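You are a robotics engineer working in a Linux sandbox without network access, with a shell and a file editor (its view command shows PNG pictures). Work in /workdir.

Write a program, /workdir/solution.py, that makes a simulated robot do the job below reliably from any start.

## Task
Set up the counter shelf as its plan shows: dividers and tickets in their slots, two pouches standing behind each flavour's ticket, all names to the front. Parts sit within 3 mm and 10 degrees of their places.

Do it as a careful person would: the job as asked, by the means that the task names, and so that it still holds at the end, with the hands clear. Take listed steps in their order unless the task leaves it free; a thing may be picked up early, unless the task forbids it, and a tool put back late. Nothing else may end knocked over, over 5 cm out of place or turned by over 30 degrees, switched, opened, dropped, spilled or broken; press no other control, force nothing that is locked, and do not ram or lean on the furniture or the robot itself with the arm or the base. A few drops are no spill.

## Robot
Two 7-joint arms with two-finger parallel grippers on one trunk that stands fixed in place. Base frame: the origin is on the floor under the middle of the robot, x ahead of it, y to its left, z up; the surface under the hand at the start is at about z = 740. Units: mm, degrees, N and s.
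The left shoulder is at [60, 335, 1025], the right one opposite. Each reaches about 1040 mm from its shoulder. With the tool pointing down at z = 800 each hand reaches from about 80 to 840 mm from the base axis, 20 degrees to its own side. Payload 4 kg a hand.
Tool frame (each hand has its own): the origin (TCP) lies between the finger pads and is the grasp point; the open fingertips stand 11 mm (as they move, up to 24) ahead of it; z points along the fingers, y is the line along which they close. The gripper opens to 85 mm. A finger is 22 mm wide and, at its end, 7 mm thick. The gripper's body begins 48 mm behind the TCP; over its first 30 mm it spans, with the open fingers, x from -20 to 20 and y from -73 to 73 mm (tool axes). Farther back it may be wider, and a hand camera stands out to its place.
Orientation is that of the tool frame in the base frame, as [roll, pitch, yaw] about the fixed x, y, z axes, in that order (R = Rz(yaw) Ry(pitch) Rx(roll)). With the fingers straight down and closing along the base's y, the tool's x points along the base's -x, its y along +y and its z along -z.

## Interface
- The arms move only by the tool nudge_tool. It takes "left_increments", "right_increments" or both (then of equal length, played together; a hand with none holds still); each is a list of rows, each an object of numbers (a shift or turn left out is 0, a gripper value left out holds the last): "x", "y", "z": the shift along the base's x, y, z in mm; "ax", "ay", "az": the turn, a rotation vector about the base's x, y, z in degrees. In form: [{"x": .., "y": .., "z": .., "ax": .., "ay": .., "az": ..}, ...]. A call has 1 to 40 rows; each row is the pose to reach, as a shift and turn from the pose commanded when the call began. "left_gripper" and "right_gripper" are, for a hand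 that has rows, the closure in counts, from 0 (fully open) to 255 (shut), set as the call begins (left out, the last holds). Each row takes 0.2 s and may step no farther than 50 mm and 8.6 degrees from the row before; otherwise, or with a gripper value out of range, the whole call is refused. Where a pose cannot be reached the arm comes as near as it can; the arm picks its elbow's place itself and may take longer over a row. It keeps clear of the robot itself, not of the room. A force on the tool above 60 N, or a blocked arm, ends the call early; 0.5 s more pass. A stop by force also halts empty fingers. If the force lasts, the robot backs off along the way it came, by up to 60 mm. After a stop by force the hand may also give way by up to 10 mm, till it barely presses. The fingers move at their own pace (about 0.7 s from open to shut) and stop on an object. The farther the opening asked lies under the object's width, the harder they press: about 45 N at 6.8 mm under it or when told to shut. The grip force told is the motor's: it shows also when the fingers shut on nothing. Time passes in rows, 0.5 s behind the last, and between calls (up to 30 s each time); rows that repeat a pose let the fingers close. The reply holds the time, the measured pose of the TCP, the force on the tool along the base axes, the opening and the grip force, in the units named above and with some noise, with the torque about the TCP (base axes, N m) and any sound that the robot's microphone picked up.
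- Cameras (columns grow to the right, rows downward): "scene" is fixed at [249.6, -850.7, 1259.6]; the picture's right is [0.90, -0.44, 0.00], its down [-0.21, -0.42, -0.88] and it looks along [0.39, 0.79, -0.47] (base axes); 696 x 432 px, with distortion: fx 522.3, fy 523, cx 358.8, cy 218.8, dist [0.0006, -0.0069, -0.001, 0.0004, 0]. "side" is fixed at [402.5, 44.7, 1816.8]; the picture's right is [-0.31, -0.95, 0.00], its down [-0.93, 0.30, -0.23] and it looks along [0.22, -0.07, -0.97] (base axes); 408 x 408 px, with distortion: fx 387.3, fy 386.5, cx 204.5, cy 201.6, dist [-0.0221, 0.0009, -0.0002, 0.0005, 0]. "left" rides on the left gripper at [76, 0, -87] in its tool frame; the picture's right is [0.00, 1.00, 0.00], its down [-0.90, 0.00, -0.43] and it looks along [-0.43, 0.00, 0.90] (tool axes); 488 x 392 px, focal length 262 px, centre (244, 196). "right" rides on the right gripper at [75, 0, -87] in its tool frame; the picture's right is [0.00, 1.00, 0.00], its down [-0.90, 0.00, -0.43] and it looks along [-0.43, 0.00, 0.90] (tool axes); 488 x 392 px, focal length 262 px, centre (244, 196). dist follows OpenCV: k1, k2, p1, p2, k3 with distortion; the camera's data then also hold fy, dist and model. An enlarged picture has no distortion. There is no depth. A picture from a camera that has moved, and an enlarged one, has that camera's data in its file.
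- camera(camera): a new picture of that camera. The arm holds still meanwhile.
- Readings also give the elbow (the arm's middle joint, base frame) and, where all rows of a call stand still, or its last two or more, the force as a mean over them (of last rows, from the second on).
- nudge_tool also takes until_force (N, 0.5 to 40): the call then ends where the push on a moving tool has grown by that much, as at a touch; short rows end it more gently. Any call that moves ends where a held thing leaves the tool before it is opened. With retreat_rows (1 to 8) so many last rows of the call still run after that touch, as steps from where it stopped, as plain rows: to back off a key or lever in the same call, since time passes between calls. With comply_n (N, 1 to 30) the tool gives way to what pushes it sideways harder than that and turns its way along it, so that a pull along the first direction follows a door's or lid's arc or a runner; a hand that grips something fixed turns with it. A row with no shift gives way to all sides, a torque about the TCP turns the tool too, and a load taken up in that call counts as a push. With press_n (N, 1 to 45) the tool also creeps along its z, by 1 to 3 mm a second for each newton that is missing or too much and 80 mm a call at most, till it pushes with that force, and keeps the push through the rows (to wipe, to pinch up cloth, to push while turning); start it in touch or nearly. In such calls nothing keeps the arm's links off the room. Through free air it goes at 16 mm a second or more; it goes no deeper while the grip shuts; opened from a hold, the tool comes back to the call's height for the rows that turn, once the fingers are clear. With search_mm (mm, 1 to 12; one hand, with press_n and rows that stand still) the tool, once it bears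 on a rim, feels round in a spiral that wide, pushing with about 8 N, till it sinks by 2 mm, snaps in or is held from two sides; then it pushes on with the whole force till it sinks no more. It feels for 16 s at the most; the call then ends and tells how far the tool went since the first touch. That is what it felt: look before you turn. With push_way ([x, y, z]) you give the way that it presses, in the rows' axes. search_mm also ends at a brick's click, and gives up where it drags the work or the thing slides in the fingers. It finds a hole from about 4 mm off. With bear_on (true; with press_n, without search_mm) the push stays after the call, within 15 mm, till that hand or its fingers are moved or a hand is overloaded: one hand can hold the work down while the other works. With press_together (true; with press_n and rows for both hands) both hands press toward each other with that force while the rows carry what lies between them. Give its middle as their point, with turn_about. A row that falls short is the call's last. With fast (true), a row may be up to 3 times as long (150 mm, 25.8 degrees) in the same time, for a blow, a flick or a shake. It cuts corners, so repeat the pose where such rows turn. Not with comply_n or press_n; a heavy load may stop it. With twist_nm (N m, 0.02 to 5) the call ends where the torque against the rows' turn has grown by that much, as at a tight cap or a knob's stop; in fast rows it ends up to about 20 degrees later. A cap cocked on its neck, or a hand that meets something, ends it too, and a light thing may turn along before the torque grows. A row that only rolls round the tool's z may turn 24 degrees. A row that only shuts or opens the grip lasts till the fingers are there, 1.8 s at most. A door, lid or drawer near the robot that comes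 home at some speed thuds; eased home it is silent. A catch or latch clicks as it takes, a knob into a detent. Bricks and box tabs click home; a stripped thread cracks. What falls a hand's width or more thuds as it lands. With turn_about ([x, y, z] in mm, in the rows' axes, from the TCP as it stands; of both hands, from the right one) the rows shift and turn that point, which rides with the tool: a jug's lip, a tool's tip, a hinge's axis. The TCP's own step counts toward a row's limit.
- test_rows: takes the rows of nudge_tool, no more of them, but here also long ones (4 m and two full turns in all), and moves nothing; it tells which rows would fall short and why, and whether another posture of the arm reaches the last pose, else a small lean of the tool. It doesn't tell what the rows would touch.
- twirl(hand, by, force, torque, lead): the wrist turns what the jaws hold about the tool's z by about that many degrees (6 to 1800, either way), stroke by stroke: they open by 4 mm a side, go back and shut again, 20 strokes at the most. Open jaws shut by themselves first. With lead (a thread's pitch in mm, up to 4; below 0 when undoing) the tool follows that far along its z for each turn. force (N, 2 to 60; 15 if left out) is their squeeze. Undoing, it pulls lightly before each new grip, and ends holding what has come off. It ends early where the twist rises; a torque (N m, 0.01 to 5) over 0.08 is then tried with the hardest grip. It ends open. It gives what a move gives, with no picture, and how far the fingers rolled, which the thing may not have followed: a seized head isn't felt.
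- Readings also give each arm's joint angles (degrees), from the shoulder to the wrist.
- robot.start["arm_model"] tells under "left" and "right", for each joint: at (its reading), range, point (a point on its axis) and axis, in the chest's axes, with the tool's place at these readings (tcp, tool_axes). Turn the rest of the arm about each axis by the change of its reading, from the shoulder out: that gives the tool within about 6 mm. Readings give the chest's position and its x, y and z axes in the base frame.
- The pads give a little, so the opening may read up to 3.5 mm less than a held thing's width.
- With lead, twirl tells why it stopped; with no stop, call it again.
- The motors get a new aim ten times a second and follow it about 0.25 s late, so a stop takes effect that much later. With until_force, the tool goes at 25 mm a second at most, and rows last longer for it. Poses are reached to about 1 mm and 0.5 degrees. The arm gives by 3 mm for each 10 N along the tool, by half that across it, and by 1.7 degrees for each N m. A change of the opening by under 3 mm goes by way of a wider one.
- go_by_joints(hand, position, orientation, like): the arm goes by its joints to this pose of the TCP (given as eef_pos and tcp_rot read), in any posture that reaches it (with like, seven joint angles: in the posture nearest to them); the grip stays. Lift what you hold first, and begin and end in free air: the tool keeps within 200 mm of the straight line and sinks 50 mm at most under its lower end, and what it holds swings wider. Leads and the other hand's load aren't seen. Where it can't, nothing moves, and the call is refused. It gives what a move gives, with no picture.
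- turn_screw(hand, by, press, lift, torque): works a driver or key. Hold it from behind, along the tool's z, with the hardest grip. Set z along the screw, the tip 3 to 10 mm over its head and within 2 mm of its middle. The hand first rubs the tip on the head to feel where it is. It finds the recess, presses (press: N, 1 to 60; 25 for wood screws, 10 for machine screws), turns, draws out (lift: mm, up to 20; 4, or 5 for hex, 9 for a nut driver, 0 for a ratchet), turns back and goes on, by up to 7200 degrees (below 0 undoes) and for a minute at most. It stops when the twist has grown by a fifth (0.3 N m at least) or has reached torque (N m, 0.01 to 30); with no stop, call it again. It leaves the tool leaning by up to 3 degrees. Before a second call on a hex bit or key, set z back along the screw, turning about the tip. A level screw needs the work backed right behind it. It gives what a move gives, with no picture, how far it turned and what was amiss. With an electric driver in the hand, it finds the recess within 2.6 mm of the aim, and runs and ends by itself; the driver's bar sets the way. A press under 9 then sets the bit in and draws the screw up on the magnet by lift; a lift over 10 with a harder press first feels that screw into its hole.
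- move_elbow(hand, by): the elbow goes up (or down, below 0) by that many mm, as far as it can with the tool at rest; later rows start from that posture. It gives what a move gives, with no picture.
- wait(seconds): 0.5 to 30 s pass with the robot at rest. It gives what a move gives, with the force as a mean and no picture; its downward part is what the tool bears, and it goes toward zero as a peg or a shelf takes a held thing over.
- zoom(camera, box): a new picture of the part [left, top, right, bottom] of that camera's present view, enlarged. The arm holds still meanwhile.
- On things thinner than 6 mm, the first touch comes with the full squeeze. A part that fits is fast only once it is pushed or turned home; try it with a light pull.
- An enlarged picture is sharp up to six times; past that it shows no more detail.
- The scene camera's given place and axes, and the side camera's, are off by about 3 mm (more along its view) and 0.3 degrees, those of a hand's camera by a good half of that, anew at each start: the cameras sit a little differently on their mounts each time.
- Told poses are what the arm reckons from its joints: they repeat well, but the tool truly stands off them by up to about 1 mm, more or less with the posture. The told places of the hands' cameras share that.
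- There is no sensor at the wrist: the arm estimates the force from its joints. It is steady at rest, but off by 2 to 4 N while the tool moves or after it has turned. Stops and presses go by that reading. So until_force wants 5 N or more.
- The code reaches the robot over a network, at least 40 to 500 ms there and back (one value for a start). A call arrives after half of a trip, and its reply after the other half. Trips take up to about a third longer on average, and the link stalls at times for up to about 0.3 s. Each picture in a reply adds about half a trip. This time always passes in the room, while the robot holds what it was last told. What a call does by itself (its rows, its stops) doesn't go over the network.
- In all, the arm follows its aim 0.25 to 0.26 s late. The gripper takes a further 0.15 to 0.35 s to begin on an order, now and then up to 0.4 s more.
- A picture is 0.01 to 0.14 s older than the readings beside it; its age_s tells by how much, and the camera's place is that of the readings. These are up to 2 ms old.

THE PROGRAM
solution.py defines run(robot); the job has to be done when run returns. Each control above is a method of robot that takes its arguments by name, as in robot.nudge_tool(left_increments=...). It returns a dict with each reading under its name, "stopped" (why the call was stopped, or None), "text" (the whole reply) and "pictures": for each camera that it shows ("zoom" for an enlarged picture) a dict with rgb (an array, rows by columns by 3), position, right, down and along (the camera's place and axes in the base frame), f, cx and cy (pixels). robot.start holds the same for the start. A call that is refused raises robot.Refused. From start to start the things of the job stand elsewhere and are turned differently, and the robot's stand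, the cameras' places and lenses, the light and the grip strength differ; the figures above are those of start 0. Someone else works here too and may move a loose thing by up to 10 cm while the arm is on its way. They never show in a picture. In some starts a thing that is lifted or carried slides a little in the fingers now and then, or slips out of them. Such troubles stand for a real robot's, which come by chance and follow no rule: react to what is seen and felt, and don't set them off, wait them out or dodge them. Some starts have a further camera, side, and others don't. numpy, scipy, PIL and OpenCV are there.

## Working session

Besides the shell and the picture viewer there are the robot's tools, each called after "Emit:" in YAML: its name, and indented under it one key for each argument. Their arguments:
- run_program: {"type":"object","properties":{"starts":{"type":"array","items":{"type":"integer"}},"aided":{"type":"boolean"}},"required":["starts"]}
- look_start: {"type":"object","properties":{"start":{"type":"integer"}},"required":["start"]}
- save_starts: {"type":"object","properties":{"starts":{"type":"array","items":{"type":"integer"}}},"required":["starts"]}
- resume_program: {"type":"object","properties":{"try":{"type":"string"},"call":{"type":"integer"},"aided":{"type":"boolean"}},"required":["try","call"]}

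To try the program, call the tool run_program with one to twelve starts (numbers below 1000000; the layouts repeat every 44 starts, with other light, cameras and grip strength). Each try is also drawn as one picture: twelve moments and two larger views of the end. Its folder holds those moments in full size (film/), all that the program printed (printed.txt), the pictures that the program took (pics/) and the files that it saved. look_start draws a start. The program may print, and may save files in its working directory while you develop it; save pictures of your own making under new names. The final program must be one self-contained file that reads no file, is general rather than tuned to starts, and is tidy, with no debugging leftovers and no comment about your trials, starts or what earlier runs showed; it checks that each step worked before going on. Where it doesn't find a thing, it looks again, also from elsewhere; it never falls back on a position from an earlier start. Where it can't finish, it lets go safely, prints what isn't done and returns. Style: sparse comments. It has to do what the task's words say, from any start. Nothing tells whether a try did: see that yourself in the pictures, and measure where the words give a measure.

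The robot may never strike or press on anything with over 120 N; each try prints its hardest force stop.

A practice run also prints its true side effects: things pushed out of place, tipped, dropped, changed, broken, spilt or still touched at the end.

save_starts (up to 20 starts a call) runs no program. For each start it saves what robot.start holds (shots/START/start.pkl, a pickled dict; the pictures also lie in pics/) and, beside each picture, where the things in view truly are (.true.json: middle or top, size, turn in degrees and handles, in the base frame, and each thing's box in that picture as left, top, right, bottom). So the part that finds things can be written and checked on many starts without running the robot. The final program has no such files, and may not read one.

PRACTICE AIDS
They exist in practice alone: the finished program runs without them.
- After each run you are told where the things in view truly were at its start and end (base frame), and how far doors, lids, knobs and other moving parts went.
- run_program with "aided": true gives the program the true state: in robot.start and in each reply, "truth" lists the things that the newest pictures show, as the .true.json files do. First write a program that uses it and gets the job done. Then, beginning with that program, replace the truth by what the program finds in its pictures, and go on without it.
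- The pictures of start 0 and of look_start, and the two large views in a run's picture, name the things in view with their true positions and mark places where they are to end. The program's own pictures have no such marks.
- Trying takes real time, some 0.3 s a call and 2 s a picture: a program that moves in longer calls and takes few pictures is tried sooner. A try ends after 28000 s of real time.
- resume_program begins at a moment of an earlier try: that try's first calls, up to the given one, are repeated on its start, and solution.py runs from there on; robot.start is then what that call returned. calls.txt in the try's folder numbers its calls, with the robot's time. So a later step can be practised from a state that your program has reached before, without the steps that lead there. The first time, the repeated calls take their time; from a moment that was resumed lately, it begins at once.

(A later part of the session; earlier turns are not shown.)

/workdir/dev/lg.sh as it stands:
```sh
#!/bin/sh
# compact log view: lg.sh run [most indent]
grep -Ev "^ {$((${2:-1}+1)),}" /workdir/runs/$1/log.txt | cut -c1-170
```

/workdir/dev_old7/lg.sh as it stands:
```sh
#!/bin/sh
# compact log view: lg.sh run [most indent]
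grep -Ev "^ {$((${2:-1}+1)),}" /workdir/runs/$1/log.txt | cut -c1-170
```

```bash
cd /workdir/dev; cat p4_arm.py; cat p1_geom.py
```

```text
# ---------------------------------------------------------------- arms

FORWARD = turn('x', 180)
UPPER_ARM, FOREARM, WRIST_TO_TCP = 421.0, 314.4, 309.5
FULLY_OPEN = 85.2


class Setback(Exception):
    """A step didn't work as planned."""


def swing_and_twist(pose):
    """The tool's lean from straight down, and its turn from having the camera ahead."""
    z = pose[:3, 2]
    swing = unit(np.cross(-UP, z)) * angle(-UP, z)
    x = Rotation.from_rotvec(-swing, degrees=True).apply(pose[:3, 0])
    return swing, np.degrees(np.arctan2(x[1], x[0]))


def camera_pose(picture):
    pose = shift(*picture['position'])
    axes = np.c_[picture['right'], picture['down'], picture['along']]
    pose[:3, :3] = Rotation.from_matrix(axes).as_matrix()
    return pose


class Rig:
    """The robot and its latest readings."""

    def __init__(self, robot):
        self.robot, self.reading = robot, robot.start
        self.arms = left, right = Arm(self, 'left'), Arm(self, 'right')
        left.other, right.other = right, left

    def call(self, control, **arguments):
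        try:
            self.reading = getattr(self.robot, control)(**arguments)
        except self.robot.Refused as refusal:
            raise Setback(str(refusal)) from refusal


class Arm:
    def __init__(self, rig, name):
        self.rig, self.name = rig, name
        self.side = 1 if name == 'left' else -1
        self.senses = np.array([-self.side, 1, self.side, 1, self.side, 1, self.side])
        start = rig.reading
        shoulder = np.array(start['arm_model'][name]['point'][1])
        self.shoulder = start['chest position'] + shoulder @ np.array(start['chest axes'])
        self.error, self.opening = np.eye(4), FULLY_OPEN
        self.aim = self.pose
        self.other = self.load = self.grasp = None
        self.camera = Camera(self, start['pictures'][name])

    def read(self, what):
        return np.array(self.rig.reading[f'{self.name}_{what}'])

    @property
    def pose(self):
        return self.error @ shift(*self.read('eef_pos')) @ turn('xyz', self.read('tcp_rot'))

    @property
    def width(self):
        return float(self.read('gripper_width'))

    @property
    def holding(self):
        return self.width > self.opening + 1.2

    def correct(self, error=np.eye(4)):
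        """Takes in how far the tool is seen to stand off its readings."""
        self.error, self.aim = error, error @ inv(self.error) @ self.aim

    def joints(self):
        return np.array([self.pose[:3, 3], apply(self.pose, (0, 0, -WRIST_TO_TCP)), self.read('elbow')])

    def boxes(self):
        _, wrist, elbow = self.joints()
        return (hand_boxes(round(self.width)).at(self.pose) + bar(wrist, elbow, 48, 48)
                + bar(elbow, self.shoulder, 50, 50))

    def body(self):
        """The hand and its load, in the tool's frame."""
        load = self.load.shape.boxes.at(inv(self.grasp.tool)) if self.load else Boxes()
        return hand_boxes(round(self.width)) + load

    def pose_at(self, angles):
        angles = angles * self.senses
        return (shift(*self.shoulder) @ turn('ZYZ', angles[:3]) @ shift(z=UPPER_ARM) @ turn('y', angles[3])
                @ shift(z=FOREARM) @ turn('ZYZ', angles[4:] + (0, 0, 180)) @ shift(z=WRIST_TO_TCP))

    def posture(self, poses):
        """The joint angles that reach poses with the elbow up."""
        x, y, z, tcp = np.moveaxis(poses[..., :3, :], -1, 0)
        line = tcp - WRIST_TO_TCP * z - self.shoulder
        reach, way = norm(line, axis=-1, keepdims=True), unit(line)
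        hinge = unit(np.cross(UP, way))
        along = (UPPER_ARM ** 2 - FOREARM ** 2 + reach ** 2) / (2 * reach)
        upper = along * way + np.sqrt(np.maximum(UPPER_ARM ** 2 - along ** 2, 0)) * np.cross(way, hinge)
        fore = unit(line - upper)
        sines = (line[..., 1], dot(np.cross(UP, upper), hinge), 0, dot(np.cross(upper, fore), hinge),
                 dot(z, hinge), norm(np.cross(fore, z), axis=-1), -dot(fore, y))
        cosines = (line[..., 0], upper[..., 2], 1, dot(upper, fore),
                   dot(z, np.cross(hinge, fore)), dot(fore, z), dot(fore, x))
        return np.degrees(np.stack(np.broadcast_arrays(*map(np.arctan2, sines, cosines)), -1)) * self.senses

    def strain(self, poses, by_joints=False):
        """How near poses take the arm to the ends of its joints or to a singular posture; inf where beyond."""
        _, lean, _, flex, _, bend, roll = np.moveaxis(self.posture(poses), -1, 0)
        x, z = poses[..., :3, 0], poses[..., :3, 2]
        level_x = x - (z - UP) * x[..., 2:] / np.minimum(z[..., 2:] - 1, -0.1)
        twist = np.degrees(np.arctan2(level_x[..., 1], level_x[..., 0]))
        limits = [(flex, 52, 15), (flex, 118, 136), (bend, 95, 113), (abs(roll), 115, 160),
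                  (abs(twist), 130, 160), (bend, 45, 18), (lean, 0, -15) if by_joints else (lean, 25, 8)]
        used = np.array([np.maximum((value - easy) / (end - easy), 0) for value, easy, end in limits])
        return np.where(used > 1, np.inf, 2 * used ** 2).sum(0)

    def raised(self, pose, height):
        """The pose at no less than that height, drawn in where it would be out of reach."""
        pose = shift(z=max(0, height - pose[2, 3])) @ pose
        line = apply(pose, (0, 0, -WRIST_TO_TCP)) - self.shoulder
        excess = norm(line[:2]) - np.sqrt(729 ** 2 - line[2] ** 2)
        return shift(*-max(excess, 0) * unit(line[:2])) @ pose

    def glide(self, poses, mm=40.0, degrees=7.5):
        """Evenly spaced poses along the legs between poses, without the first."""
        marks = [np.hstack([pose[:3, 3], *swing_and_twist(pose)]) for pose in poses]
        path = []
        for a, b in zip(marks, marks[1:]):
            leg = b - a
            count = int(max(norm(leg[:3]) / mm, (norm(leg[3:6]) + abs(leg[6])) / degrees)) + 1
            for mark in np.linspace(a, b, count + 1)[1:]:
                path.append(motion(mark[:6]) @ turn('z', mark[6]) @ FORWARD)
        return path

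    def rows(self, path):
        rows, spin, as_read = [], np.zeros(3), inv(self.error)
        for pose in path:
            step = step_between(as_read @ self.aim, as_read @ pose)
            if norm(step[3:] - spin) > 180:
                step[3:] -= 360 * unit(step[3:])
            spin = step[3:]
            rows.append(dict(zip(('x', 'y', 'z', 'ax', 'ay', 'az'), step.round(3).tolist())))
        return {f'{self.name}_increments': rows}

    def can_follow(self, poses):
        path = self.glide([self.aim, *poses], 200, 30)
        try:
            return 'every row is in reach' in self.rig.robot.test_rows(**self.rows(path))['text']
        except self.rig.robot.Refused:
            return False

    def follow(self, poses, mm=40.0, **options):
        """Moves through the poses; tells why it was stopped, if it was."""
        path = self.glide([self.aim, *poses, poses[-1]], mm)
        while path:
            part, path = path[:40], path[40:]
            self.rig.call('nudge_tool', **self.rows(part), **options)
            if self.rig.reading['stopped'] or not near(self.pose, part[-1], 6, 3):
                self.aim = self.pose
                return self.rig.reading['stopped'] or 'the arm fell short'
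            # The aim follows the readings only in part, as the joints stick by a little.
            drift = motion(step_between(part[-1], self.pose) / 4)
            self.aim = placed(drift @ part[-1], part[-1][:3, 3] + drift[:3, 3])
        return None

    def go(self, *poses, **options):
        stopped = self.follow(poses, **options)
        if stopped:
            raise Setback(f'{self.name} hand: {stopped}')

    def swing_path(self, start, end):
        """The poses that the tool passes as it goes by the joints, from a start above where it is."""
        angles = self.read('joint angles') + self.posture(start) - self.posture(self.aim)
        return [self.pose_at(between) for between in np.linspace(angles, self.posture(end), 40)]

    def swing(self, pose):
        """Goes to the pose by the joints, ending with the elbow up; tells whether it got there."""
        angles = Rotation.from_matrix(pose[:3, :3]).as_euler('xyz', degrees=True)
        with suppress(Setback):
            self.rig.call('go_by_joints', hand=self.name, position=pose[:3, 3].tolist(),
                          orientation=angles.tolist(), like=self.posture(pose).tolist())
        self.aim = self.pose
        return near(self.aim, pose, 10, 4)

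    def set_opening(self, width):
        self.opening = max(width, 0)
        counts = int(np.clip(round((FULLY_OPEN - width) / 0.336), 0, 255))
        self.rig.call('nudge_tool', **self.rows([self.aim] * 2), **{f'{self.name}_gripper': counts})


class Camera:
    """The camera on a hand."""

    def __init__(self, arm, picture):
        self.arm, self.gain, self.correction = arm, np.float32(1), np.eye(4)
        self.mount = inv(arm.pose) @ camera_pose(picture)
        self.wide = View(picture, self.mount, self.gain, Boxes())

    def look(self, points=None):
        """A new view, enlarged onto the points if any are given."""
        robot, arm = self.arm.rig.robot, self.arm
        if points is None:
            picture = robot.camera(camera=arm.name)['pictures'][arm.name]
        else:
            size = self.wide.size
            pixels = np.clip(self.wide.project(apply(inv(arm.pose), points))[0], 0, size)
            half = size / 2 * max((np.ptp(pixels, axis=0) / size).max(), 1 / 6)
            middle = np.clip((pixels.min(0) + pixels.max(0)) / 2, half, size - half)
            box = np.r_[middle - half, middle + half].round().astype(int).tolist()
            picture = robot.zoom(camera=arm.name, box=box)['pictures']['zoom']
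        hiding = (arm.boxes() + arm.other.boxes()).grown(1)
        return View(picture, arm.error @ camera_pose(picture) @ self.correction, self.gain, hiding)

    def balanced_look(self):
        """A wide view of the table, which also sets the colour balance of all later views."""
        view = self.look()
        gain = balance(view.rgb)
        view.rgb, self.gain = view.rgb * gain, self.gain * gain
        return view

    def calibrate(self):
        """Finds how the camera sits on its mount, from where it sees the open finger pads."""
        pads, tool = Pads(), self.arm.pose
        view = self.look(apply(tool, pads.outline.points * (1, 1.15, 1.3)))
        view.robot = Boxes()
        fit = fit_pads(view, pads, tool)
        if fit.support > 0.4:
            self.correction = inv(view.pose) @ tool @ inv(fit.pose) @ view.pose

    def facing(self, eye, target):
        """The easiest pose of the tool that shows the target from the eye, above the fingers."""
        z = unit(target - eye)
        x = unit(np.cross(z, (1, 0, 0.5)))
        sight = shift(*eye)
        sight[:3, :3] = np.c_[x, np.cross(z, x), z]
        tools = np.array([sight @ turn('z', roll) @ turn('x', -12) @ inv(self.mount)
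                          for roll in range(0, 360, 10)])
        twists = np.array([swing_and_twist(tool)[1] for tool in tools])
        leans = angle(tools[:, :3, 2], -UP)
        strains = self.arm.strain(tools, by_joints=True).clip(0, 20)
        return tools[np.argmin(strains + (twists / 150) ** 2 + (leans / 60) ** 2)]
"""Sets up the counter shelf as its plan shows: dividers, then tickets, then pouches.

Poses are 4x4 matrices, in mm. A thing's own axes are x to the right as seen from its front,
y to its back and z up, from the middle of its foot.
"""
import copy
import functools
import itertools
from collections import namedtuple
from contextlib import suppress

import cv2
import numpy as np
from numpy.linalg import inv, norm
from scipy.optimize import linear_sum_assignment
from scipy.spatial.distance import cdist
from scipy.spatial.transform import Rotation


# ---------------------------------------------------------------- geometry

def shift(x=0.0, y=0.0, z=0.0):
    pose = np.eye(4)
    pose[:3, 3] = x, y, z
    return pose


def turn(axes, degrees):
    pose = np.eye(4)
    pose[:3, :3] = Rotation.from_euler(axes, degrees, degrees=True).as_matrix()
    return pose


def motion(steps):
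    """Poses from shifts and rotation vectors (..., 6)."""
    steps = np.asarray(steps, float)
    poses = np.tile(np.eye(4), steps.shape[:-1] + (1, 1))
    poses[..., :3, :3] = Rotation.from_rotvec(steps[..., 3:], degrees=True).as_matrix()
    poses[..., :3, 3] = steps[..., :3]
    return poses


def placed(pose, point):
    pose = pose.copy()
    pose[..., :3, 3] = point
    return pose


def apply(pose, points):
    return np.asarray(points, float) @ pose[:3, :3].T + pose[:3, 3]


def unit(vectors):
    return vectors / np.maximum(norm(vectors, axis=-1, keepdims=True), 1e-9)


def dot(a, b):
    return (a * b).sum(-1)


def angle(a, b):
    return np.degrees(np.arccos(np.clip(dot(unit(a), unit(b)), -1, 1)))


def step_between(a, b):
    """Shift and rotation vector that take pose a to pose b."""
    spin = Rotation.from_matrix(b[:3, :3] @ a[:3, :3].T).as_rotvec(degrees=True)
    return np.r_[b[:3, 3] - a[:3, 3], spin]


def near(a, b, mm, degrees):
    step = step_between(a, b)
    return norm(step[:3]) <= mm and norm(step[3:]) <= degrees


UP = np.array([0.0, 0.0, 1.0])
CUBE = np.array(list(itertools.product((-1.0, 1.0), repeat=3)))


class Boxes:
    """Oriented boxes, for clearances and lines of sight."""

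    def __init__(self, poses=(), halves=()):
        self.poses = np.reshape(poses, (-1, 4, 4))
        self.halves = np.reshape(halves, (-1, 3))

    @classmethod
    def spanning(cls, *spans):
        """From rows x0, x1, y0, y1, z0, z1."""
        spans = np.reshape(spans, (-1, 3, 2))
        return cls([shift(*span.mean(1)) for span in spans], np.ptp(spans, axis=2) / 2)

    def __add__(self, other):
        return Boxes(np.r_[self.poses, other.poses], np.r_[self.halves, other.halves])

    def at(self, pose):
        return Boxes(pose @ self.poses, self.halves)

    def grown(self, mm):
        return Boxes(self.poses, self.halves + mm)

    def corners(self):
        local = CUBE * self.halves[:, None]
        return local @ self.poses[:, :3, :3].transpose(0, 2, 1) + self.poses[:, None, :3, 3]

    def extents(self):
        return dot(np.abs(self.poses[:, :3, :3]), self.halves[:, None])

    def gap(self, other, most=30.0):
        """Least clearance to the other boxes, by separating axes; below 0 they overlap."""
        offsets = other.poses[None, :, :3, 3] - self.poses[:, None, :3, 3]
        apart = (np.abs(offsets) - self.extents()[:, None] - other.extents()).max(2)
        i, j = np.nonzero(apart < most)
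        if not len(i):
            return most
        a = self.poses[i, :3, :3].transpose(0, 2, 1)
        b = other.poses[j, :3, :3].transpose(0, 2, 1)
        crossed = np.cross(a[:, :, None], b[:, None]).reshape(-1, 9, 3) + 1e-6
        axes = np.concatenate([a, b, unit(crossed)], 1)
        gaps = np.abs(dot(axes, offsets[i, j][:, None]))
        for sides, halves in ((a, self.halves[i]), (b, other.halves[j])):
            gaps -= dot(np.abs(axes @ sides.transpose(0, 2, 1)), halves[:, None])
        return min(most, gaps.max(1).min())

    def hit(self, origin, rays):
        """The multiple of each ray at which it first enters a box."""
        first = np.full(len(rays), np.inf)
        ways = unit(rays)
        for pose, half in zip(self.poses, self.halves):
            offset = pose[:3, 3] - origin
            beside = offset @ offset - half @ half
            close = np.nonzero(ways @ offset > (np.sqrt(beside) if beside > 0 else -np.inf))[0]
            if len(close):
                scale = 1 / (rays[close] @ pose[:3, :3] + 1e-12)
                middle, spread = offset @ pose[:3, :3] * scale, half * np.abs(scale)
                enter, leave = (middle - spread).max(1), (middle + spread).min(1)
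                met = (enter < leave) & (enter > 0)
                first[close[met]] = np.minimum(first[close[met]], enter[met])
        return first


def bar(start, end, half_x, half_y):
    """A box round the line between two points."""
    start, end = np.asarray(start, float), np.asarray(end, float)
    z = unit(end - start)
    y = unit(np.cross(z, [1, 0, 0]))
    pose = shift(*(start + end) / 2)
    pose[:3, :3] = np.c_[np.cross(y, z), y, z]
    return Boxes([pose], [half_x, half_y, norm(end - start) / 2 + half_y])
```

```bash
cd /workdir/dev; cat p3_vision.py; cat d_log.py
```

```text
# ---------------------------------------------------------------- vision

WOOD = np.array([150, 116, 80], np.float32)
LEAST_TINTS, TINT_STEPS = np.float32([2.8, -0.6, -0.8]), np.float32([0.12, 0.014, 0.014])
TINT_COUNTS = (24, 115, 150)
Fit = namedtuple('Fit', 'pose support count')


def tints(rgb):
    red, green, blue = np.moveaxis(np.log(rgb + 12), -1, 0)
    return np.stack([np.log(rgb.mean(-1) + 12), red - green, green - blue], -1)


def balance(rgb):
    """The gains that give the table, which fills most of the picture, its known colour."""
    colours = rgb.reshape(-1, 3)
    _, red, yellow = tints(colours).T
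    wooden = (red > 0.06) & (yellow > 0.15)
    return WOOD / np.median(colours[wooden], 0) if wooden.mean() > 0.02 else np.float32(1)


@functools.cache
def colour_chart():
    """The likelihood of each ink over a grid of tints, in light and, for the loose things, in shade."""
    grid = np.moveaxis(np.indices(TINT_COUNTS, np.float32), 0, -1) * TINT_STEPS + LEAST_TINTS
    chart = np.zeros(TINT_COUNTS + (len(COLOURS),), np.float32)
    for name, values in COLOURS.items():
        mean, spreads = np.float32(values).reshape(2, 3)
        scaling = np.float32(turn('x', np.degrees(np.arctan2(mean[2], mean[1])))[:3, :3] / spreads)
        for share, *offset in LIGHTINGS[:1] if name in GROUNDS else LIGHTINGS:
            scaled = (grid - mean - np.float32(offset)) @ scaling
            chart[..., INK[name]] += share * (1 + dot(scaled, scaled) / 5) ** -4 * np.sqrt(5e-4 / spreads.prod())
    return chart.reshape(-1, len(COLOURS))


def likeness(rgb):
    """How likely each colour is under each ink (last axis)."""
    cells = np.moveaxis((tints(rgb) - LEAST_TINTS) / TINT_STEPS + 0.5, -1, 0).astype(int)
    return colour_chart()[np.ravel_multi_index(cells, TINT_COUNTS, mode='clip')]


class View:
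    """A picture with its camera's pose and the parts of the robot that may hide things."""

    def __init__(self, picture, pose, gain, robot):
        self.rgb = cv2.GaussianBlur(picture['rgb'].astype(np.float32) * gain, (0, 0), 0.7)
        self.pose, self.robot = pose, robot
        self.focal, self.centre = picture['f'], np.array([picture['cx'], picture['cy']]) - 0.5
        self.size = np.array(self.rgb.shape[1::-1])

    @property
    def eye(self):
        return self.pose[:3, 3]

    def project(self, points):
        local = (points - self.eye) @ self.pose[:3, :3]
        depth = np.maximum(local[..., 2], 1)
        return local[..., :2] / depth[..., None] * self.focal + self.centre, depth

    def rays(self, pixels):
        return np.c_[(pixels - self.centre) / self.focal, np.ones(len(pixels))] @ self.pose[:3, :3].T

    def contains(self, pixels):
        return ((pixels >= 3) & (pixels < self.size - 4)).all(-1)

    def sample(self, pixels):
        flat = pixels.astype(np.float32).reshape(len(pixels), -1, 2)
        found = cv2.remap(self.rgb, flat, None, cv2.INTER_LINEAR, borderMode=cv2.BORDER_REPLICATE)
        return found.reshape(pixels.shape[:-1] + (3,))

    def sees(self, points, cover):
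        seen = self.contains(self.project(points)[0])
        seen[seen] = (self.robot + cover).hit(self.eye, points[seen] - self.eye) > 1
        return seen

    def visible_outline(self, shape, pose, cover):
        outline = shape.outline
        sight = unit(apply(inv(pose), self.eye) - outline.points)
        printed = dot(outline.normals, outline.beyond) < -0.99
        chosen = np.nonzero((dot(outline.normals, sight) > 0.3 * printed)
                            & (dot(outline.beyond, sight) <= 0))[0]
        if shape.hollow:
            cover = cover + shape.boxes.at(pose).grown(-0.7)
        return chosen[self.sees(apply(pose, outline.points[chosen]), cover)]

    def find_edges(self, shape, pose, chosen, reach):
        """For outline points: the plane through the eye and the edge seen near each, and its worth."""
        outline, each = shape.outline, np.arange(len(chosen))
        points = apply(pose, outline.points[chosen])
        pixels, depth = self.project(points)
        along = unit(self.project(points + outline.tangents[chosen] @ pose[:3, :3].T)[0] - pixels)
        stride = np.clip(reach * self.focal / depth / 12, 0.6, 4)[:, None]
        outward = np.c_[-along[:, 1], along[:, 0]] * stride
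        across = pixels[:, None] + np.arange(-17, 18)[:, None] * outward[:, None]
        beside = np.arange(-2, 3)[:, None] * (along * np.maximum(stride, 1))[:, None, None]
        profile = self.sample(across[:, :, None] + beside).mean(2)

        before, after = profile[:, 2:-6] + profile[:, 3:-5], profile[:, 5:-3] + profile[:, 6:-2]
        change = (after - before) / ((after + before) / 2 + 50)
        grey = change.mean(-1)
        contrast = np.sqrt(grey ** 2 + 3 * ((change - grey[..., None]) ** 2).sum(-1))
        slope = norm(after - before, axis=-1)

        alike = likeness(profile)
        own = np.sqrt(alike[each, :, outline.inks[chosen]] / (alike.max(-1) + 0.003))
        own = (own[:, :-3] + own[:, 1:-2] + own[:, 2:-1] + own[:, 3:]) / 4
        inside, outside = own[:, :-7], own[:, 7:]
        worth = np.tanh(np.maximum(contrast[:, 1:-1] - 0.02, 0) / 0.13)
        as_shaded = grey[:, 1:-1] * outline.shading[chosen, None] <= 0
        worth *= (0.1 + 0.4 * inside) * as_shaded + 0.6 * np.maximum(inside - outside, 0)
        worth *= (slope[:, 1:-1] >= slope[:, :-2]) & (slope[:, 1:-1] >= slope[:, 2:])
        mm = np.arange(-12, 13) * stride * (depth / self.focal)[:, None]
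        best = (worth * np.exp(-0.7 * (mm / reach) ** 2)).argmax(1)
        left, peak, right = (slope[each, best + k] for k in range(3))
        offset = best - 12 + np.clip((right - left) / (4 * peak - 2 * left - 2 * right + 1e-6), -1, 1)
        pixels = pixels + offset[:, None] * outward
        planes = unit(np.cross(self.rays(pixels), self.rays(pixels + 10 * along)))
        return planes, worth[each, best], depth / self.focal


def fit_outline(views, shape, start, cover, freedom, axes=None, reaches=(6, 4, 2.5, 1.5, 1.5)):
    """Moves a shape onto the edges in the views; freedom is its expected play along and about the axes."""
    if axes is None:
        axes = shift(*apply(start, shape.middle))
    stiffness = np.diag(1 / np.square(freedom))
    step, pose, back = np.zeros(6), start, inv(axes)
    for reach in reaches:
        found = []
        for view in views:
            chosen = view.visible_outline(shape, pose, cover)
            if len(chosen):
                planes, worth, grain = view.find_edges(shape, pose, chosen, reach)
                doubt = np.hypot(0.5, norm(pose[:3, 3] - view.eye) / 800)
                trust = 1 / (1 + 4 * grain ** 2 + doubt ** 2 * len(chosen) / 8)
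                found.append((shape.outline.points[chosen], planes, planes @ view.eye, worth, grain, trust))
        if not found:
            return Fit(start, 0.0, 0)
        model, planes, levels, worth, grain, trust = map(np.concatenate, zip(*found))
        for scale in (reach, reach / 2, reach / 3, reach / 3):
            points = apply(pose, model)
            misses = dot(points, planes) - levels
            normals = planes @ axes[:3, :3]
            slopes = np.c_[normals, np.radians(np.cross(apply(back, points) - step[:3], normals))]
            weighted = slopes.T * trust * worth / (1 + (misses / (scale + grain / 2)) ** 2) ** 2
            step -= np.linalg.solve(weighted @ slopes + stiffness, weighted @ misses + stiffness @ step)
            pose = axes @ motion(step) @ back @ start
    misses = dot(apply(pose, model), planes) - levels
    agreeing = np.minimum(worth / 0.35, 1) * np.exp(-(misses / (1.1 + grain)) ** 2)
    return Fit(pose, agreeing.mean(), len(model))


def fit_widely(views, shape, start, cover, freedom, stride, axes=None, rounds=1):
    """Like fit_outline, but also tries starts a stride aside along the first two axes."""
    ways = np.eye(3)[:2] if axes is None else axes[:3, :2].T
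    best = Fit(start, -1.0, 0)
    for _ in range(rounds):
        before = best
        for step in itertools.product((0, -stride, stride), repeat=2):
            fit = fit_outline(views, shape, shift(*step @ ways) @ before.pose, cover, freedom, axes,
                              (stride, stride / 2))
            if fit.support > best.support + 0.02:
                best = fit
        if best is before:
            break
    return fit_outline(views, shape, best.pose, cover, freedom, axes, (3, 2, 1.5))


def fit_pads(view, pads, tool):
    outline = pads.outline
    inward = np.cross(outline.normals, outline.tangents) * 0.8
    offsets = np.mgrid[-6:6.1:0.75, -6:6.1:0.75, -10:10.1:2].reshape(3, -1).T @ view.pose[:3, :3].T
    inside, outside = (tints(view.sample(view.project(apply(tool, points) + offsets[:, None])[0]))[..., 0]
                       for points in (outline.points + inward, outline.points - inward))
    behind_tips = outline.points[:, 2] < 0
    best = np.clip(inside - outside, -1, 0.8)[:, behind_tips].sum(1).argmax()
    return fit_outline([view], pads, shift(*offsets[best]) @ tool, Boxes(),
                       (10, 10, 20, 0.05, 0.05, 3), view.pose, (1.5, 1, 1))


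class Evidence:
    """For each pixel of a view and each ink: how much better than the background it explains the pixel."""

    def __init__(self, view, table):
        self.view = view
        self.columns, rows = view.size // 2
        self.rays = view.rays(np.mgrid[:rows, :self.columns].reshape(2, -1)[::-1].T * 2 + 0.5)
        small = cv2.resize(view.rgb[:2 * rows, :2 * self.columns], None, fx=0.5, fy=0.5)
        alike = likeness(small.reshape(-1, 3))
        self.free = view.robot.hit(view.eye, self.rays)
        anything, on_table = alike.max(1), np.isfinite(table.hit(view.eye, self.rays))
        alike[:, [INK['steel'], INK['walnut']]] += 0.08 * anything[:, None]
        self.rival = np.where(on_table, alike[:, INK['wood']], anything) + 0.12 * anything + 0.003
        self.alike = alike.astype(np.float16)

    def add(self, boxes, colours=COLOURS):
        """Makes boxes part of the background, as far as they show one of the colours."""
        depth = boxes.hit(self.view.eye, self.rays)
        shown = np.nonzero(depth < self.free)[0]
        alike = self.alike[shown][:, [INK[colour] for colour in colours]].max(1)
        self.rival[shown] = np.maximum(self.rival[shown], 1.12 * alike)
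        self.free = np.minimum(self.free, depth + 6)

    def gain(self, cells, inks):
        alike = self.alike[cells, inks].astype(np.float32)
        return np.clip(np.log((alike + 0.002) / self.rival[cells]), -2, 2) / 2

    def score(self, skin, poses):
        """The evidence for a skin at each pose, and the area seen."""
        scores, view = np.zeros((2, len(poses))), self.view
        pixels, depth = view.project(poses[:, :3, 3])
        margin = norm(skin.points, axis=1).max() * view.focal / depth[:, None]
        shown = (abs(pixels - view.size / 2) < view.size / 2 + margin).all(1)
        turns = poses[shown, :3, :3].transpose(0, 2, 1)
        points = skin.points @ turns + poses[shown, None, :3, 3]
        pixels, depth = view.project(points)
        seen = view.contains(pixels)
        cells = ((pixels + 0.5) / 2).astype(int)
        cells = (cells[..., 1] * self.columns + cells[..., 0]) * seen
        sight = turns @ unit(view.eye - points.mean(1))[..., None]
        areas = np.maximum(sight[..., 0] @ skin.normals.T, 0) * skin.areas
        areas *= seen & (depth < self.free[cells])
        scores[:, shown] = dot(areas, self.gain(cells, skin.inks)), areas.sum(1)
        return scores

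    def proposals(self, shape, floors, count, rng):
        """Resting poses that put some patch of the skin on a pixel of its colour."""
        skin, stances = shape.skin, np.array([shape.resting(stance, 0) for stance in shape.stances])
        poses = motion(rng.uniform(0, 360, (count, 1)) * np.eye(6)[5]) @ rng.choice(stances, count)
        patches, cells = rng.integers(len(skin.inks), size=count), np.zeros(count, int)
        for ink in np.unique(skin.inks):
            chance = np.maximum(self.gain(slice(None), ink), 0.01) ** 2 * (self.rays[:, 2] < -0.25)
            chance = np.cumsum(chance * (self.free > 150), dtype=float)
            chosen = skin.inks[patches] == ink
            cells[chosen] = np.searchsorted(chance, rng.uniform(0, chance[-1], chosen.sum()))
        rays, eye = self.rays[cells], self.view.eye
        poses[:, 2, 3] += TABLE_Z + rng.choice(floors, count)
        points = dot(poses[:, :3, :3], skin.points[patches, None]) + poses[:, :3, 3]
        poses[:, :3, 3] += eye + rays * (points[:, 2:] - eye[2]) / rays[:, 2:] - points
        return poses[dot(dot(poses[:, :3, :3], skin.normals[patches, None]), rays) < 0]


def varied(poses, middles, scores, count):
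    """The indices of good poses, sparing those much like a better one."""
    order = np.argsort(-scores)[:900]
    apart, turns = cdist(middles[order], middles[order]), poses[order, :3, :3].reshape(-1, 9)
    same_spot = np.tril(apart < 50, -1)
    same_pose = same_spot & (apart < 15) & (turns @ turns.T > 2.75)
    ranks = (1 + np.arange(len(order))) * (1 + same_spot.sum(1)) * (1 + same_pose.sum(1) * 40 / count) ** 2
    return order[np.argsort(ranks)[:count]]


def search(shape, evidences, rng):
    """The poses at which a shape's colours fit the views best."""
    floors = (0,) if shape.hollow else (0, 0, 4, 10, 20, 45)
    poses = np.concatenate([evidence.proposals(shape, floors, max(1500, 6000 // len(evidences)), rng)
                            for evidence in evidences])
    patches = rng.permutation(len(shape.skin.inks))[:140]
    skin = Skin(*(part[patches] for part in shape.skin))
    for spread, kept in ((12, 150), (9, 100), (7, 80), (5, 60), (4, 50), (3, 40), (2, 30), (0, 7)):
        middles = poses[:, :3, :3] @ shape.middle + poses[:, :3, 3]
        scores = sum(evidence.score(skin, poses)[0] for evidence in evidences)
        scores -= abs(scores) * np.interp(shape.lowest(poses) - TABLE_Z, (15, 55, 110), (0, 0.15, 1))
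        best = varied(poses, middles, scores, kept)
        if not spread or not len(best):
            return list(poses[best])
        parents = np.repeat(best, 8)
        steps = rng.normal(0, spread, (len(parents), 6)) * (0.7, 0.7, 0.5, 1.2, 1.2, 1.2)
        steps[::8] = 0
        steps[::1 if shape.hollow else 2, 2:5] = 0
        poses = poses[parents]
        poses[:, :3, 3] -= middles[parents]
        poses = motion(steps) @ poses
        poses[:, :3, 3] += middles[parents]
        poses[:, 2, 3] += np.maximum(TABLE_Z - shape.lowest(poses), 0)


# ---- development only
import pickle, time, traceback, builtins, re
_log=open('log.txt','w'); _shots=[]; _S={'truth':{}, 'tag':'', 'job':None,'frame':None,'t0':time.time(),'n':0,'limit':4200,'most':14,'surveys':0}
np.set_printoptions(precision=1,suppress=True,linewidth=200)
def log(*a):
    s=' '.join(map(str,a));lead=len(s)-len(s.lstrip())
    if 'Traceback' not in s:
        for x,y in ((r'\[ +','['),(r' +',' '),(r'\.([ \]])',r'\1'),(r' \]',']'),(r'-0([ \]])',r'0\1'),(' sev| mix|\'',''),('; the commanded.*',''),('the force on the tool changed by as much as was asked','FORCE'),(r'stopped in (row \d+) \(\w+ hand\)',r'\1')): s=re.sub(x,y,s)
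    builtins.print(' '*lead+s.strip(),file=_log,flush=True)
def print(*a):
    if 'Traceback' in str(a[0]): builtins.print(a[0][-600:])
    _S['n']+=1;log('PRINT',*a)
def _call(self,control,_o=Rig.call,**kw):
    try: _o(self,control,**kw)
    except Setback as e: log('REFUSED',control,e); raise
    r=self.reading; h=kw.get('hand') or ('left' if 'left_increments' in kw else 'right')
    extra=[l for l in r['text'].split('\n') if not l.startswith(('left_','right_','chest','clock'))and 'joints allow' not in l]
    log('   ',r['clock'],h[0],control[0],{k:v for k,v in kw.items() if k in('until_force','press_n',h+'_gripper')} or '',np.array(r[h+'_eef_pos']),'q',np.round(r[h+'_joint angles']).astype(int),'E',round(r[h+'_elbow'][0]),round(r[h+'_elbow'][1]),'F',np.round(r[h+'_force']),'w',r[h+'_gripper_width'],r[h+'_gripper_force'],*extra)
Rig.call=_call
class _Robot:
    def __init__(s,r): s.r=r
    def __getattr__(s,n):
        f=getattr(s.r,n)
        if n=='test_rows':
            def g(**k):
                r=f(**k)
                if 'every row is in reach' not in r['text']: log('    TEST',r['text'][:300].replace('\n',' | '))
                return r
            return g
        if n not in('camera','zoom'): return f
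        def g(**k):
            r=f(**k); _S['last']=r; return r
        return g
def _look(self,points=None,_o=Camera.look):
    v=_o(self,points); r=_S['last']; p=dict(list(r['pictures'].values())[0]); arms=self.arm.rig.arms
    p['png']=cv2.imencode('.jpg',p.pop('rgb'),[cv2.IMWRITE_JPEG_QUALITY,97,cv2.IMWRITE_JPEG_SAMPLING_FACTOR,cv2.IMWRITE_JPEG_SAMPLING_FACTOR_444])[1]
    c=_S['job'].counter
    p.update(cam=self.arm.name,tag=_S['tag'],truth=r.get('truth'),pose=v.pose.copy(),gain=self.gain,boxes=(v.robot.poses,v.robot.halves),
        T={a.name:a.pose for a in arms},w={a.name:a.width for a in arms},hold={a.name:(c.loose.index(a.load),tuple(a.grasp)) for a in arms if a.load},
        known=[(t.name,t.pose) for t in c.fixtures+c.loose],former=[t.former for t in c.fixtures+c.loose],clock=self.arm.rig.reading['clock'],card=c.card.pose,front=c.front,table=c.table and (c.table.poses,c.table.halves),
        reading={k:x for k,x in self.arm.rig.reading.items() if k.startswith(('left_','right_'))})
    for t in p['truth'] or ():
        if 'frame' in t['name']: _S['frame']=tpose(t)
    v.truth=p['truth']; v.index=len(_shots); _shots.append(p); return v
Camera.look=_look
def _anchor(self,arm,v,*a,_o=Counter.anchor):
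    _o(self,arm,v,*a);_shots[v.index]['anchored']=v.pose.copy();return v
Counter.anchor=_anchor
def tname(t): return t['name'].replace('small ','').replace('row ','').replace('counter shelf ','')
def tpose(t):
    c=shift(*t['centre'])@turn('z',t['yaw']);c[2,3]=740
    return c
def _up(pose): return '' if pose[2,2]>.9999 else 'up %s'%(pose[2,:3]*100).round()
def _err(c,thing,pose,n=2):
    T={tuple(t['centre']):t for p in _shots[-n:] for t in p['truth'] or () if tname(t)==thing.name}.values()
    if pose is None: return 'LOST '+' '.join('%s y%d t%d'%(apply(inv(_S['frame']),t['centre']).round(),t['yaw'],t['tilt']) for t in T)
    m=apply(inv(c.frame.pose)@pose,thing.shape.middle);s='%s %s'%(m,_up(pose))
    if not T or _S['frame'] is None: return s
    t=min(T,key=lambda t:norm(apply(inv(_S['frame']),t['centre'])-m))
    return s+' ERR %s y%d t%d/%.0f'%(m-apply(inv(_S['frame']),t['centre']),t['yaw'],t['tilt'],angle(pose[:3,2],UP))
_J={}
def _judge(self,*a,_o=Counter.judge):
    s=_o(self,*a);_J[id(s.pose)]=_J[a[0]]=s;return s
Counter.judge=_judge
def _sight(self,thing,views,_o=Counter.sight):
    s=_o(self,thing,views);_J[thing]=s;return s
Counter.sight=_sight
def _merit(t):
    s=_J.get(id(t.pose)) or _J.get(t)
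    return 'e%.2f c%.2f a%.2f o%.1f'%s[1:] if s else ''
def _look_at(self,thing,arm,_o=Counter.look_at):
    _S['tag']=('at',self.loose.index(thing),arm.name);_J.clear();i=len(_shots)
    try: return _o(self,thing,arm)
    finally: _S['tag']='';log(' AT',i,_err(self,thing,thing.pose),_merit(thing))
Counter.look_at=_look_at
def _look_load(self,arm,_o=Counter.look_at_load):
    _S['tag']=('load',self.loose.index(arm.load),arm.name);g=arm.grasp.tool;i=len(_shots);r=_o(self,arm);_S['tag']=''
    log('  LOAD',i,_err(self,arm.load,arm.load.pose),'change',step_between(np.eye(4),inv(arm.grasp.tool)@g),'anchor',step_between(inv(arm.error)@arm.pose,arm.pose)[:3]);return r
Counter.look_at_load=_look_load
def _changes(name):
    o=getattr(Counter,name)
    def f(self,things,ev,*a,**k):
        before=[t.pose for t in things];t0=time.process_time();_J.clear();r=o(self,things,ev,*a,**k)
        for b,t in zip(before,things):
            if b is not t.pose and self.frame.pose is not None: log(' '*(1+(_S['surveys']<2 and name=='find'))+name.upper(),'%d+%d'%(ev[0].view.index,len(ev)),t.name,_err(self,t,t.pose,len(ev)),_merit(t))
        return r
    setattr(Counter,name,f)
_changes('find');_changes('confirm')
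def _survey(self,*a,_o=Job.survey):
    _S['surveys']+=1;i=len(_shots);t0=time.process_time();f=self.counter.frame;b=f.pose;_o(self,*a)
    log('SURVEY %d-%d'%(i,len(_shots)),'t%.0f cpu %.0f'%(self.rig.reading['clock'],time.process_time()-t0),'frame moved %.1f'%f.shape.distance(b,f.pose),'missing',[t.name for t in self.counter.missing()])
Job.survey=_survey
def _moved(self,v,_o=Job.frame_has_moved):
    f=self.counter.frame;b=f.pose;r=_o(self,v);log('FRAME' if r else '  FRAME','%.1f'%f.shape.distance(b,_J[f].pose));return r
Job.frame_has_moved=_moved
def _attempt(self,c,_o=Job.attempt):
    if time.time()-_S['t0']>_S['limit'] or _S['n']>_S['most']: raise KeyboardInterrupt
    log('CARRY',c.thing.name,c.arm.name[0],'w%.0f'%c.grasp.width,(c.grasp.tool[:3,2]*100).round(),'to',apply(inv(self.counter.frame.pose)@c.target,c.thing.shape.middle).round(),_up(c.target),'$%.1f'%c.cost); return _o(self,c)
Job.attempt=_attempt
def _carry(self,thing,goal,*a,_o=Planner.carry):
    t=time.process_time(); c=_o(self,thing,goal,*a)
    log('  PLAN' if c else ' NOPLAN',thing.name,goal is not None,c and ('%.1f'%c.cost,c.arm.name),'%.1fs'%(time.process_time()-t)); return c
Planner.carry=_carry
def _verdict(robot):
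    T={}
    for cam in ('left','right','scene'):
        for t in robot.camera(camera=cam).get('truth') or (): T[t['name'],tuple(np.round(np.array(t['centre'])))]=t
    if not T: return
    F=[tpose(t) for t in T.values() if 'frame' in t['name']][0];c=Counter();out=[];worst=0
    for name,pose in c.layout():
        m=apply(pose,c.shapes[name].middle);L=[t for t in T.values() if tname(t)==name]
        if not L: out.append(name+' unseen');continue
        t=min(L,key=lambda t:norm(apply(inv(F),t['centre'])-m));e=apply(inv(F),t['centre'])-m
        y=(t['yaw']-np.degrees(np.arctan2(F[1,0],F[0,0]))+90)%(180 if name=='divider' else 360)-90
        log('  FINAL',name,e,round(y),t['tilt']);worst=max(worst,norm(e))
        if norm(e)>2.8 or abs(y)>7 or min(t['tilt'],180-t['tilt'] if name=='divider' else 999)>7: out.append(name)
    s='VERDICT worst %.1f %s'%(worst,'%d bad: %s'%(len(out),out[0]) if out else 'OK');builtins.print(s);log(s)
def run(robot):
    for cam in ('left','right'):
        if cam not in robot.start['pictures']: robot.start['pictures'][cam]=robot.camera(camera=cam)['pictures'][cam]
    try:
        _S['job']=job=Job(_Robot(robot)); job.run()
    except KeyboardInterrupt: log('ABORT')
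    except Exception: print(traceback.format_exc())
    pickle.dump((robot.start,_shots),open('shots.pkl','wb')); _verdict(robot)
    log('real',round(time.time()-_S['t0']),'cpu',round(time.process_time()),'robot',round(job.rig.reading['clock']),'pics',len(_shots),'carries',job.carries,'prints',_S['n'],'surveys',_S['surveys'])
def _find0(self,things,ev,*a,_o=Counter.find,**k):
    if things==[self.frame] and _S['job'].rig.reading['clock']>200: self.frame.pose=_S['frame'];return
    return _o(self,things,ev,*a,**k)
Counter.find=_find0
```

```bash
cd /workdir/dev; ./lg.sh 019_start23 | cut -c1-170 | sed -n 1,60p; cat t51.py; cat t25.py
```

```text
SURVEY 4-30 t100 cpu 78 frame moved 1.6 missing []
CARRY divider l w3 [17 0 -98] to [-90 9 32] $0.7
 AT 30 [35.9 -152.2 26] ERR [-0.1 -0.2 0] y-90 t0/0 e0.94 c0.86 a0.32 o0.0
PRINT TESTDROP from [-28 -75 160]
 CONFIRM 36+12 tray [341.6 -59 5] e0.95 c0.57 a0.10 o0.0
 CONFIRM 36+12 ratlami pouch [287 -111.2 16.7] up [0 99 -14] ERR [-3 -3.2 1.7] y83 t98/98 e0.76 c0.75 a0.22 o0.1
 CONFIRM 36+12 pudina pouch [388.3 -113.8 13.7] up [0 -99 -14] ERR [1.3 -0.8 -1.3] y-89 t97/98 e0.64 c0.44 a0.12 o0.1
 CONFIRM 36+12 aloo pouch [-378.3 -120.6 15.8] up [0 -99 -14] ERR [3.7 -1.6 0.8] y-86 t98/98 e0.86 c0.68 a0.13 o0.1
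 CONFIRM 36+12 gathiya pouch [-271.6 -118.9 13.5] up [0 99 -14] ERR [-0.6 0.1 -0.5] y87 t100/98 e0.83 c0.84 a0.29 o0.2
 CONFIRM 36+24 tray [341.3 -62.6 5] e0.88 c0.77 a0.82 o0.0
 CONFIRM 36+24 ratlami pouch [290.4 -110.1 16.7] up [0 99 -14] ERR [0.4 -2.1 1.7] y83 t98/98 e0.76 c0.86 a1.57 o0.1
 FIND 36+24 divider [17.3 -142.1 26] ERR [0.3 -0.1 0] y-87 t0/0 e0.94 c0.58 a2.60 o0.2
SURVEY 34-60 t241 cpu 27 frame moved 0.1 missing []
 NOPLAN divider True None 0.3s
 NOPLAN divider True None 0.3s
CARRY divider l w3 [17 0 -98] to [-90 9 32] $0.8
 AT 60 [-36.2 -152 26] ERR [-0.2 0 0] y-90 t0/0 e0.92 c0.70 a0.33 o0.0
 AT 68 [-89.8 9 32] ERR [0.2 0 0] y-90 t0/0 e0.89 c0.22 a0.35 o0.0
 NOPLAN divider True None 0.3s
 NOPLAN divider True None 0.3s
 NOPLAN divider True None 0.3s
 NOPLAN divider True None 0.3s
CARRY divider l w0 [0 0 -100] to [37 -142 26] $-7.0
 AT 72 [17.2 -141.9 26] ERR [0.2 0.1 0] y-87 t0/0 e0.92 c0.49 a0.36 o0.2
 AT 74 [22.8 -142.5 16.5] up [-2 -92 -39] ERR [0.8 -0.5 0.5] y-90 t68/113 e0.91 c0.59 a0.57 o0.2
 CONFIRM 80+12 tray [341.6 -59.1 5] e0.94 c0.59 a0.10 o0.0
 CONFIRM 80+12 divider [22.3 -142.7 15.5] up [1 -92 -39] ERR [0.3 -0.7 -0.5] y-90 t68/113 e0.98 c0.74 a1.23 o0.2
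 CONFIRM 80+12 ratlami pouch [286.8 -111.4 16.7] up [0 99 -14] ERR [-3.2 -3.4 1.7] y83 t98/98 e0.77 c0.73 a0.22 o0.1
SURVEY 78-92 t386 cpu 9 frame moved 0.2 missing []
 NOPLAN divider True None 0.4s
CARRY divider r w3 [17 0 -98] to [0 9 32] $0.9
 AT 92 [-0.4 -152.3 26] ERR [-0.4 -0.3 0] y-90 t0/0 e0.93 c0.20 a0.33 o0.0
PRINT TESTDROP from [0 -23 160]
 CONFIRM 98+24 tray [341.3 -62.7 5] e0.89 c0.78 a0.82 o0.0
 CONFIRM 98+24 ratlami pouch [290.5 -110.1 16.7] up [0 99 -14] ERR [0.5 -2.1 1.7] y83 t98/98 e0.75 c0.86 a1.57 o0.1
 FIND 98+24 divider [0.4 -88.7 36.4] up [-22 1 -97] ERR [0.4 0.3 -0.6] y-91 t13/167 e0.94 c0.69 a4.53 o0.6
SURVEY 96-122 t497 cpu 28 frame moved 0.1 missing []
CARRY divider l w3 [-17 0 98] to [0 9 32] up [0 0 -100] $3.8
 AT 122 [-0.3 -88.4 35.6] up [-22 3 -97] ERR [-0.3 0.6 -1.4] y-91 t13/167 e0.99 c0.70 a0.36 o0.6
 AT 130 [0.1 9 32] ERR [0.1 -1 0] y-90 t0/0 e0.87 c0.24 a0.32 o0.0
 NOPLAN divider True None 0.3s
CARRY divider r w0 [-1 92 39] to [22 -183 16] up [1 -92 -39] $-0.7
 AT 134 [21.6 -142.4 16.1] up [0 -91 -41] ERR [-0.4 -0.4 0.1] y-90 t68/114 e0.98 c0.76 a0.69 o0.2
 AT 136 [25.2 -164.2 16.9] up [-1 -94 -35] ERR [-0.8 -0.2 0.9] y-91 t67/110 e0.90 c0.71 a0.78 o0.2
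 CONFIRM 138+2 rack [2.4 -163.2 8] e0.80 c0.64 a0.55 o0.0
 CONFIRM 138+2 aloo ticket [120.6 -189.2 26] ERR [2.6 0.8 0] y-91 t0/0 e0.83 c0.20 a0.18 o0.0
 CONFIRM 138+2 ratlami ticket [-112.2 -184.9 26] ERR [-0.2 0.1 0] y-91 t0/0 e0.88 c0.58 a0.18 o0.0
 CONFIRM 138+2 gathiya ticket LOST [119 -145 26] y-91 t14 e0.12 c-1.00 a0.30 o0.2
 CONFIRM 138+2 pudina ticket [-112 -136.5 26] ERR [-1 0.5 0] y-91 t0/0 e0.84 c0.03 a0.25 o0.1
 CONFIRM 142+12 tray [341.5 -58.9 5] e0.96 c0.62 a0.10 o0.0
 CONFIRM 142+12 divider [26.2 -164.6 15.6] up [1 -92 -40] ERR [0.2 -0.6 -0.4] y-91 t67/113 e0.95 c0.82 a1.15 o0.2
 CONFIRM 142+12 pudina ticket [-111.8 -136.8 26] ERR [-0.8 0.2 0] y-91 t0/0 e0.82 c0.56 a0.87 o0.0
 CONFIRM 142+12 ratlami pouch [286.8 -111.2 16.7] up [0 99 -14] ERR [-3.2 -3.2 1.7] y83 t98/98 e0.76 c0.77 a0.22 o0.1
 CONFIRM 142+24 tray [341.2 -62.6 5] e0.88 c0.78 a0.82 o0.0
 CONFIRM 142+24 ratlami pouch [290.4 -110 16.7] up [0 99 -14] ERR [0.4 -2 1.7] y83 t98/98 e0.75 c0.87 a1.57 o0.1
 FIND 142+24 gathiya ticket [118.9 -145.2 25.1] up [0 25 97] ERR [-0.1 -0.2 -0.9] y-91 t14/14 e0.95 c0.76 a1.13 o0.7
SURVEY 140-166 t677 cpu 29 frame moved 0.2 missing []
 NOPLAN divider True None 0.3s
CARRY divider l w0 [-1 92 40] to [26 -205 16] up [1 -92 -40] $-1.9
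 AT 166 [25.9 -164.2 15.4] up [0 -92 -39] ERR [-0.1 -0.2 -0.6] y-91 t67/113 e0.96 c0.73 a0.64 o0.2
from w import *
R=Rec(sys.argv[1]);J=job(R,int(sys.argv[2]));c=J.counter;P=J.planner
for t in c.unplaced():
    if t.name!=sys.argv[3]: continue
    print(t.name,apply(inv(c.frame.pose),t.middle()),t.pose[2,:3])
    G=t.shape.grasps;ob=c.obstacles(t);s=P.costs(G,[t.pose],ob)[0].reshape(2,-1)
    for pl in J.due(False):
        if pl.shape is not t.shape: continue
        print(' ',show(c,P.carry(t,pl.pose)))
    e=np.min([P.costs(G,[pl.pose@tw],ob)[0].reshape(2,-1) for tw in t.shape.twins for pl in J.due(False) if pl.shape is t.shape],0)
    for k,g in enumerate(G):
        tool=t.pose@g.tool
        if np.isfinite(e[:,k]).any() and tool[2,2]<-.5: print('   ',g.tool[:3,3].round(),g.tool[:3,2],'start',s[:,k],'gap %.1f'%clearance(tool,g,ob),'reach',np.array([reach_cost(a,tool) for a in J.arms]),'end',e[:,k])
    if len(sys.argv)>4: break
from w import *
ims=[]
for a in sys.argv[1:]:
    n,*I=a.split(':');R=Rec(n)
    for i in map(int,I):
        tag=R.S[i]['tag'];k=next(k for k in range(i,len(R.S)) if R.S[k]['tag']!=tag or k>i+1) if tag else i
        c=R.counter(k);v=R.aview(i);T=[c.loose[tag[1]]] if tag else c.known()
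        ims.append(label(draw(v,[(t.shape,t.pose,(0,255,0)) for t in T if t.pose is not None]),'%s %d %s'%(n,i,tag)))
mont('/workdir/tmp/a.png',ims,4)
```

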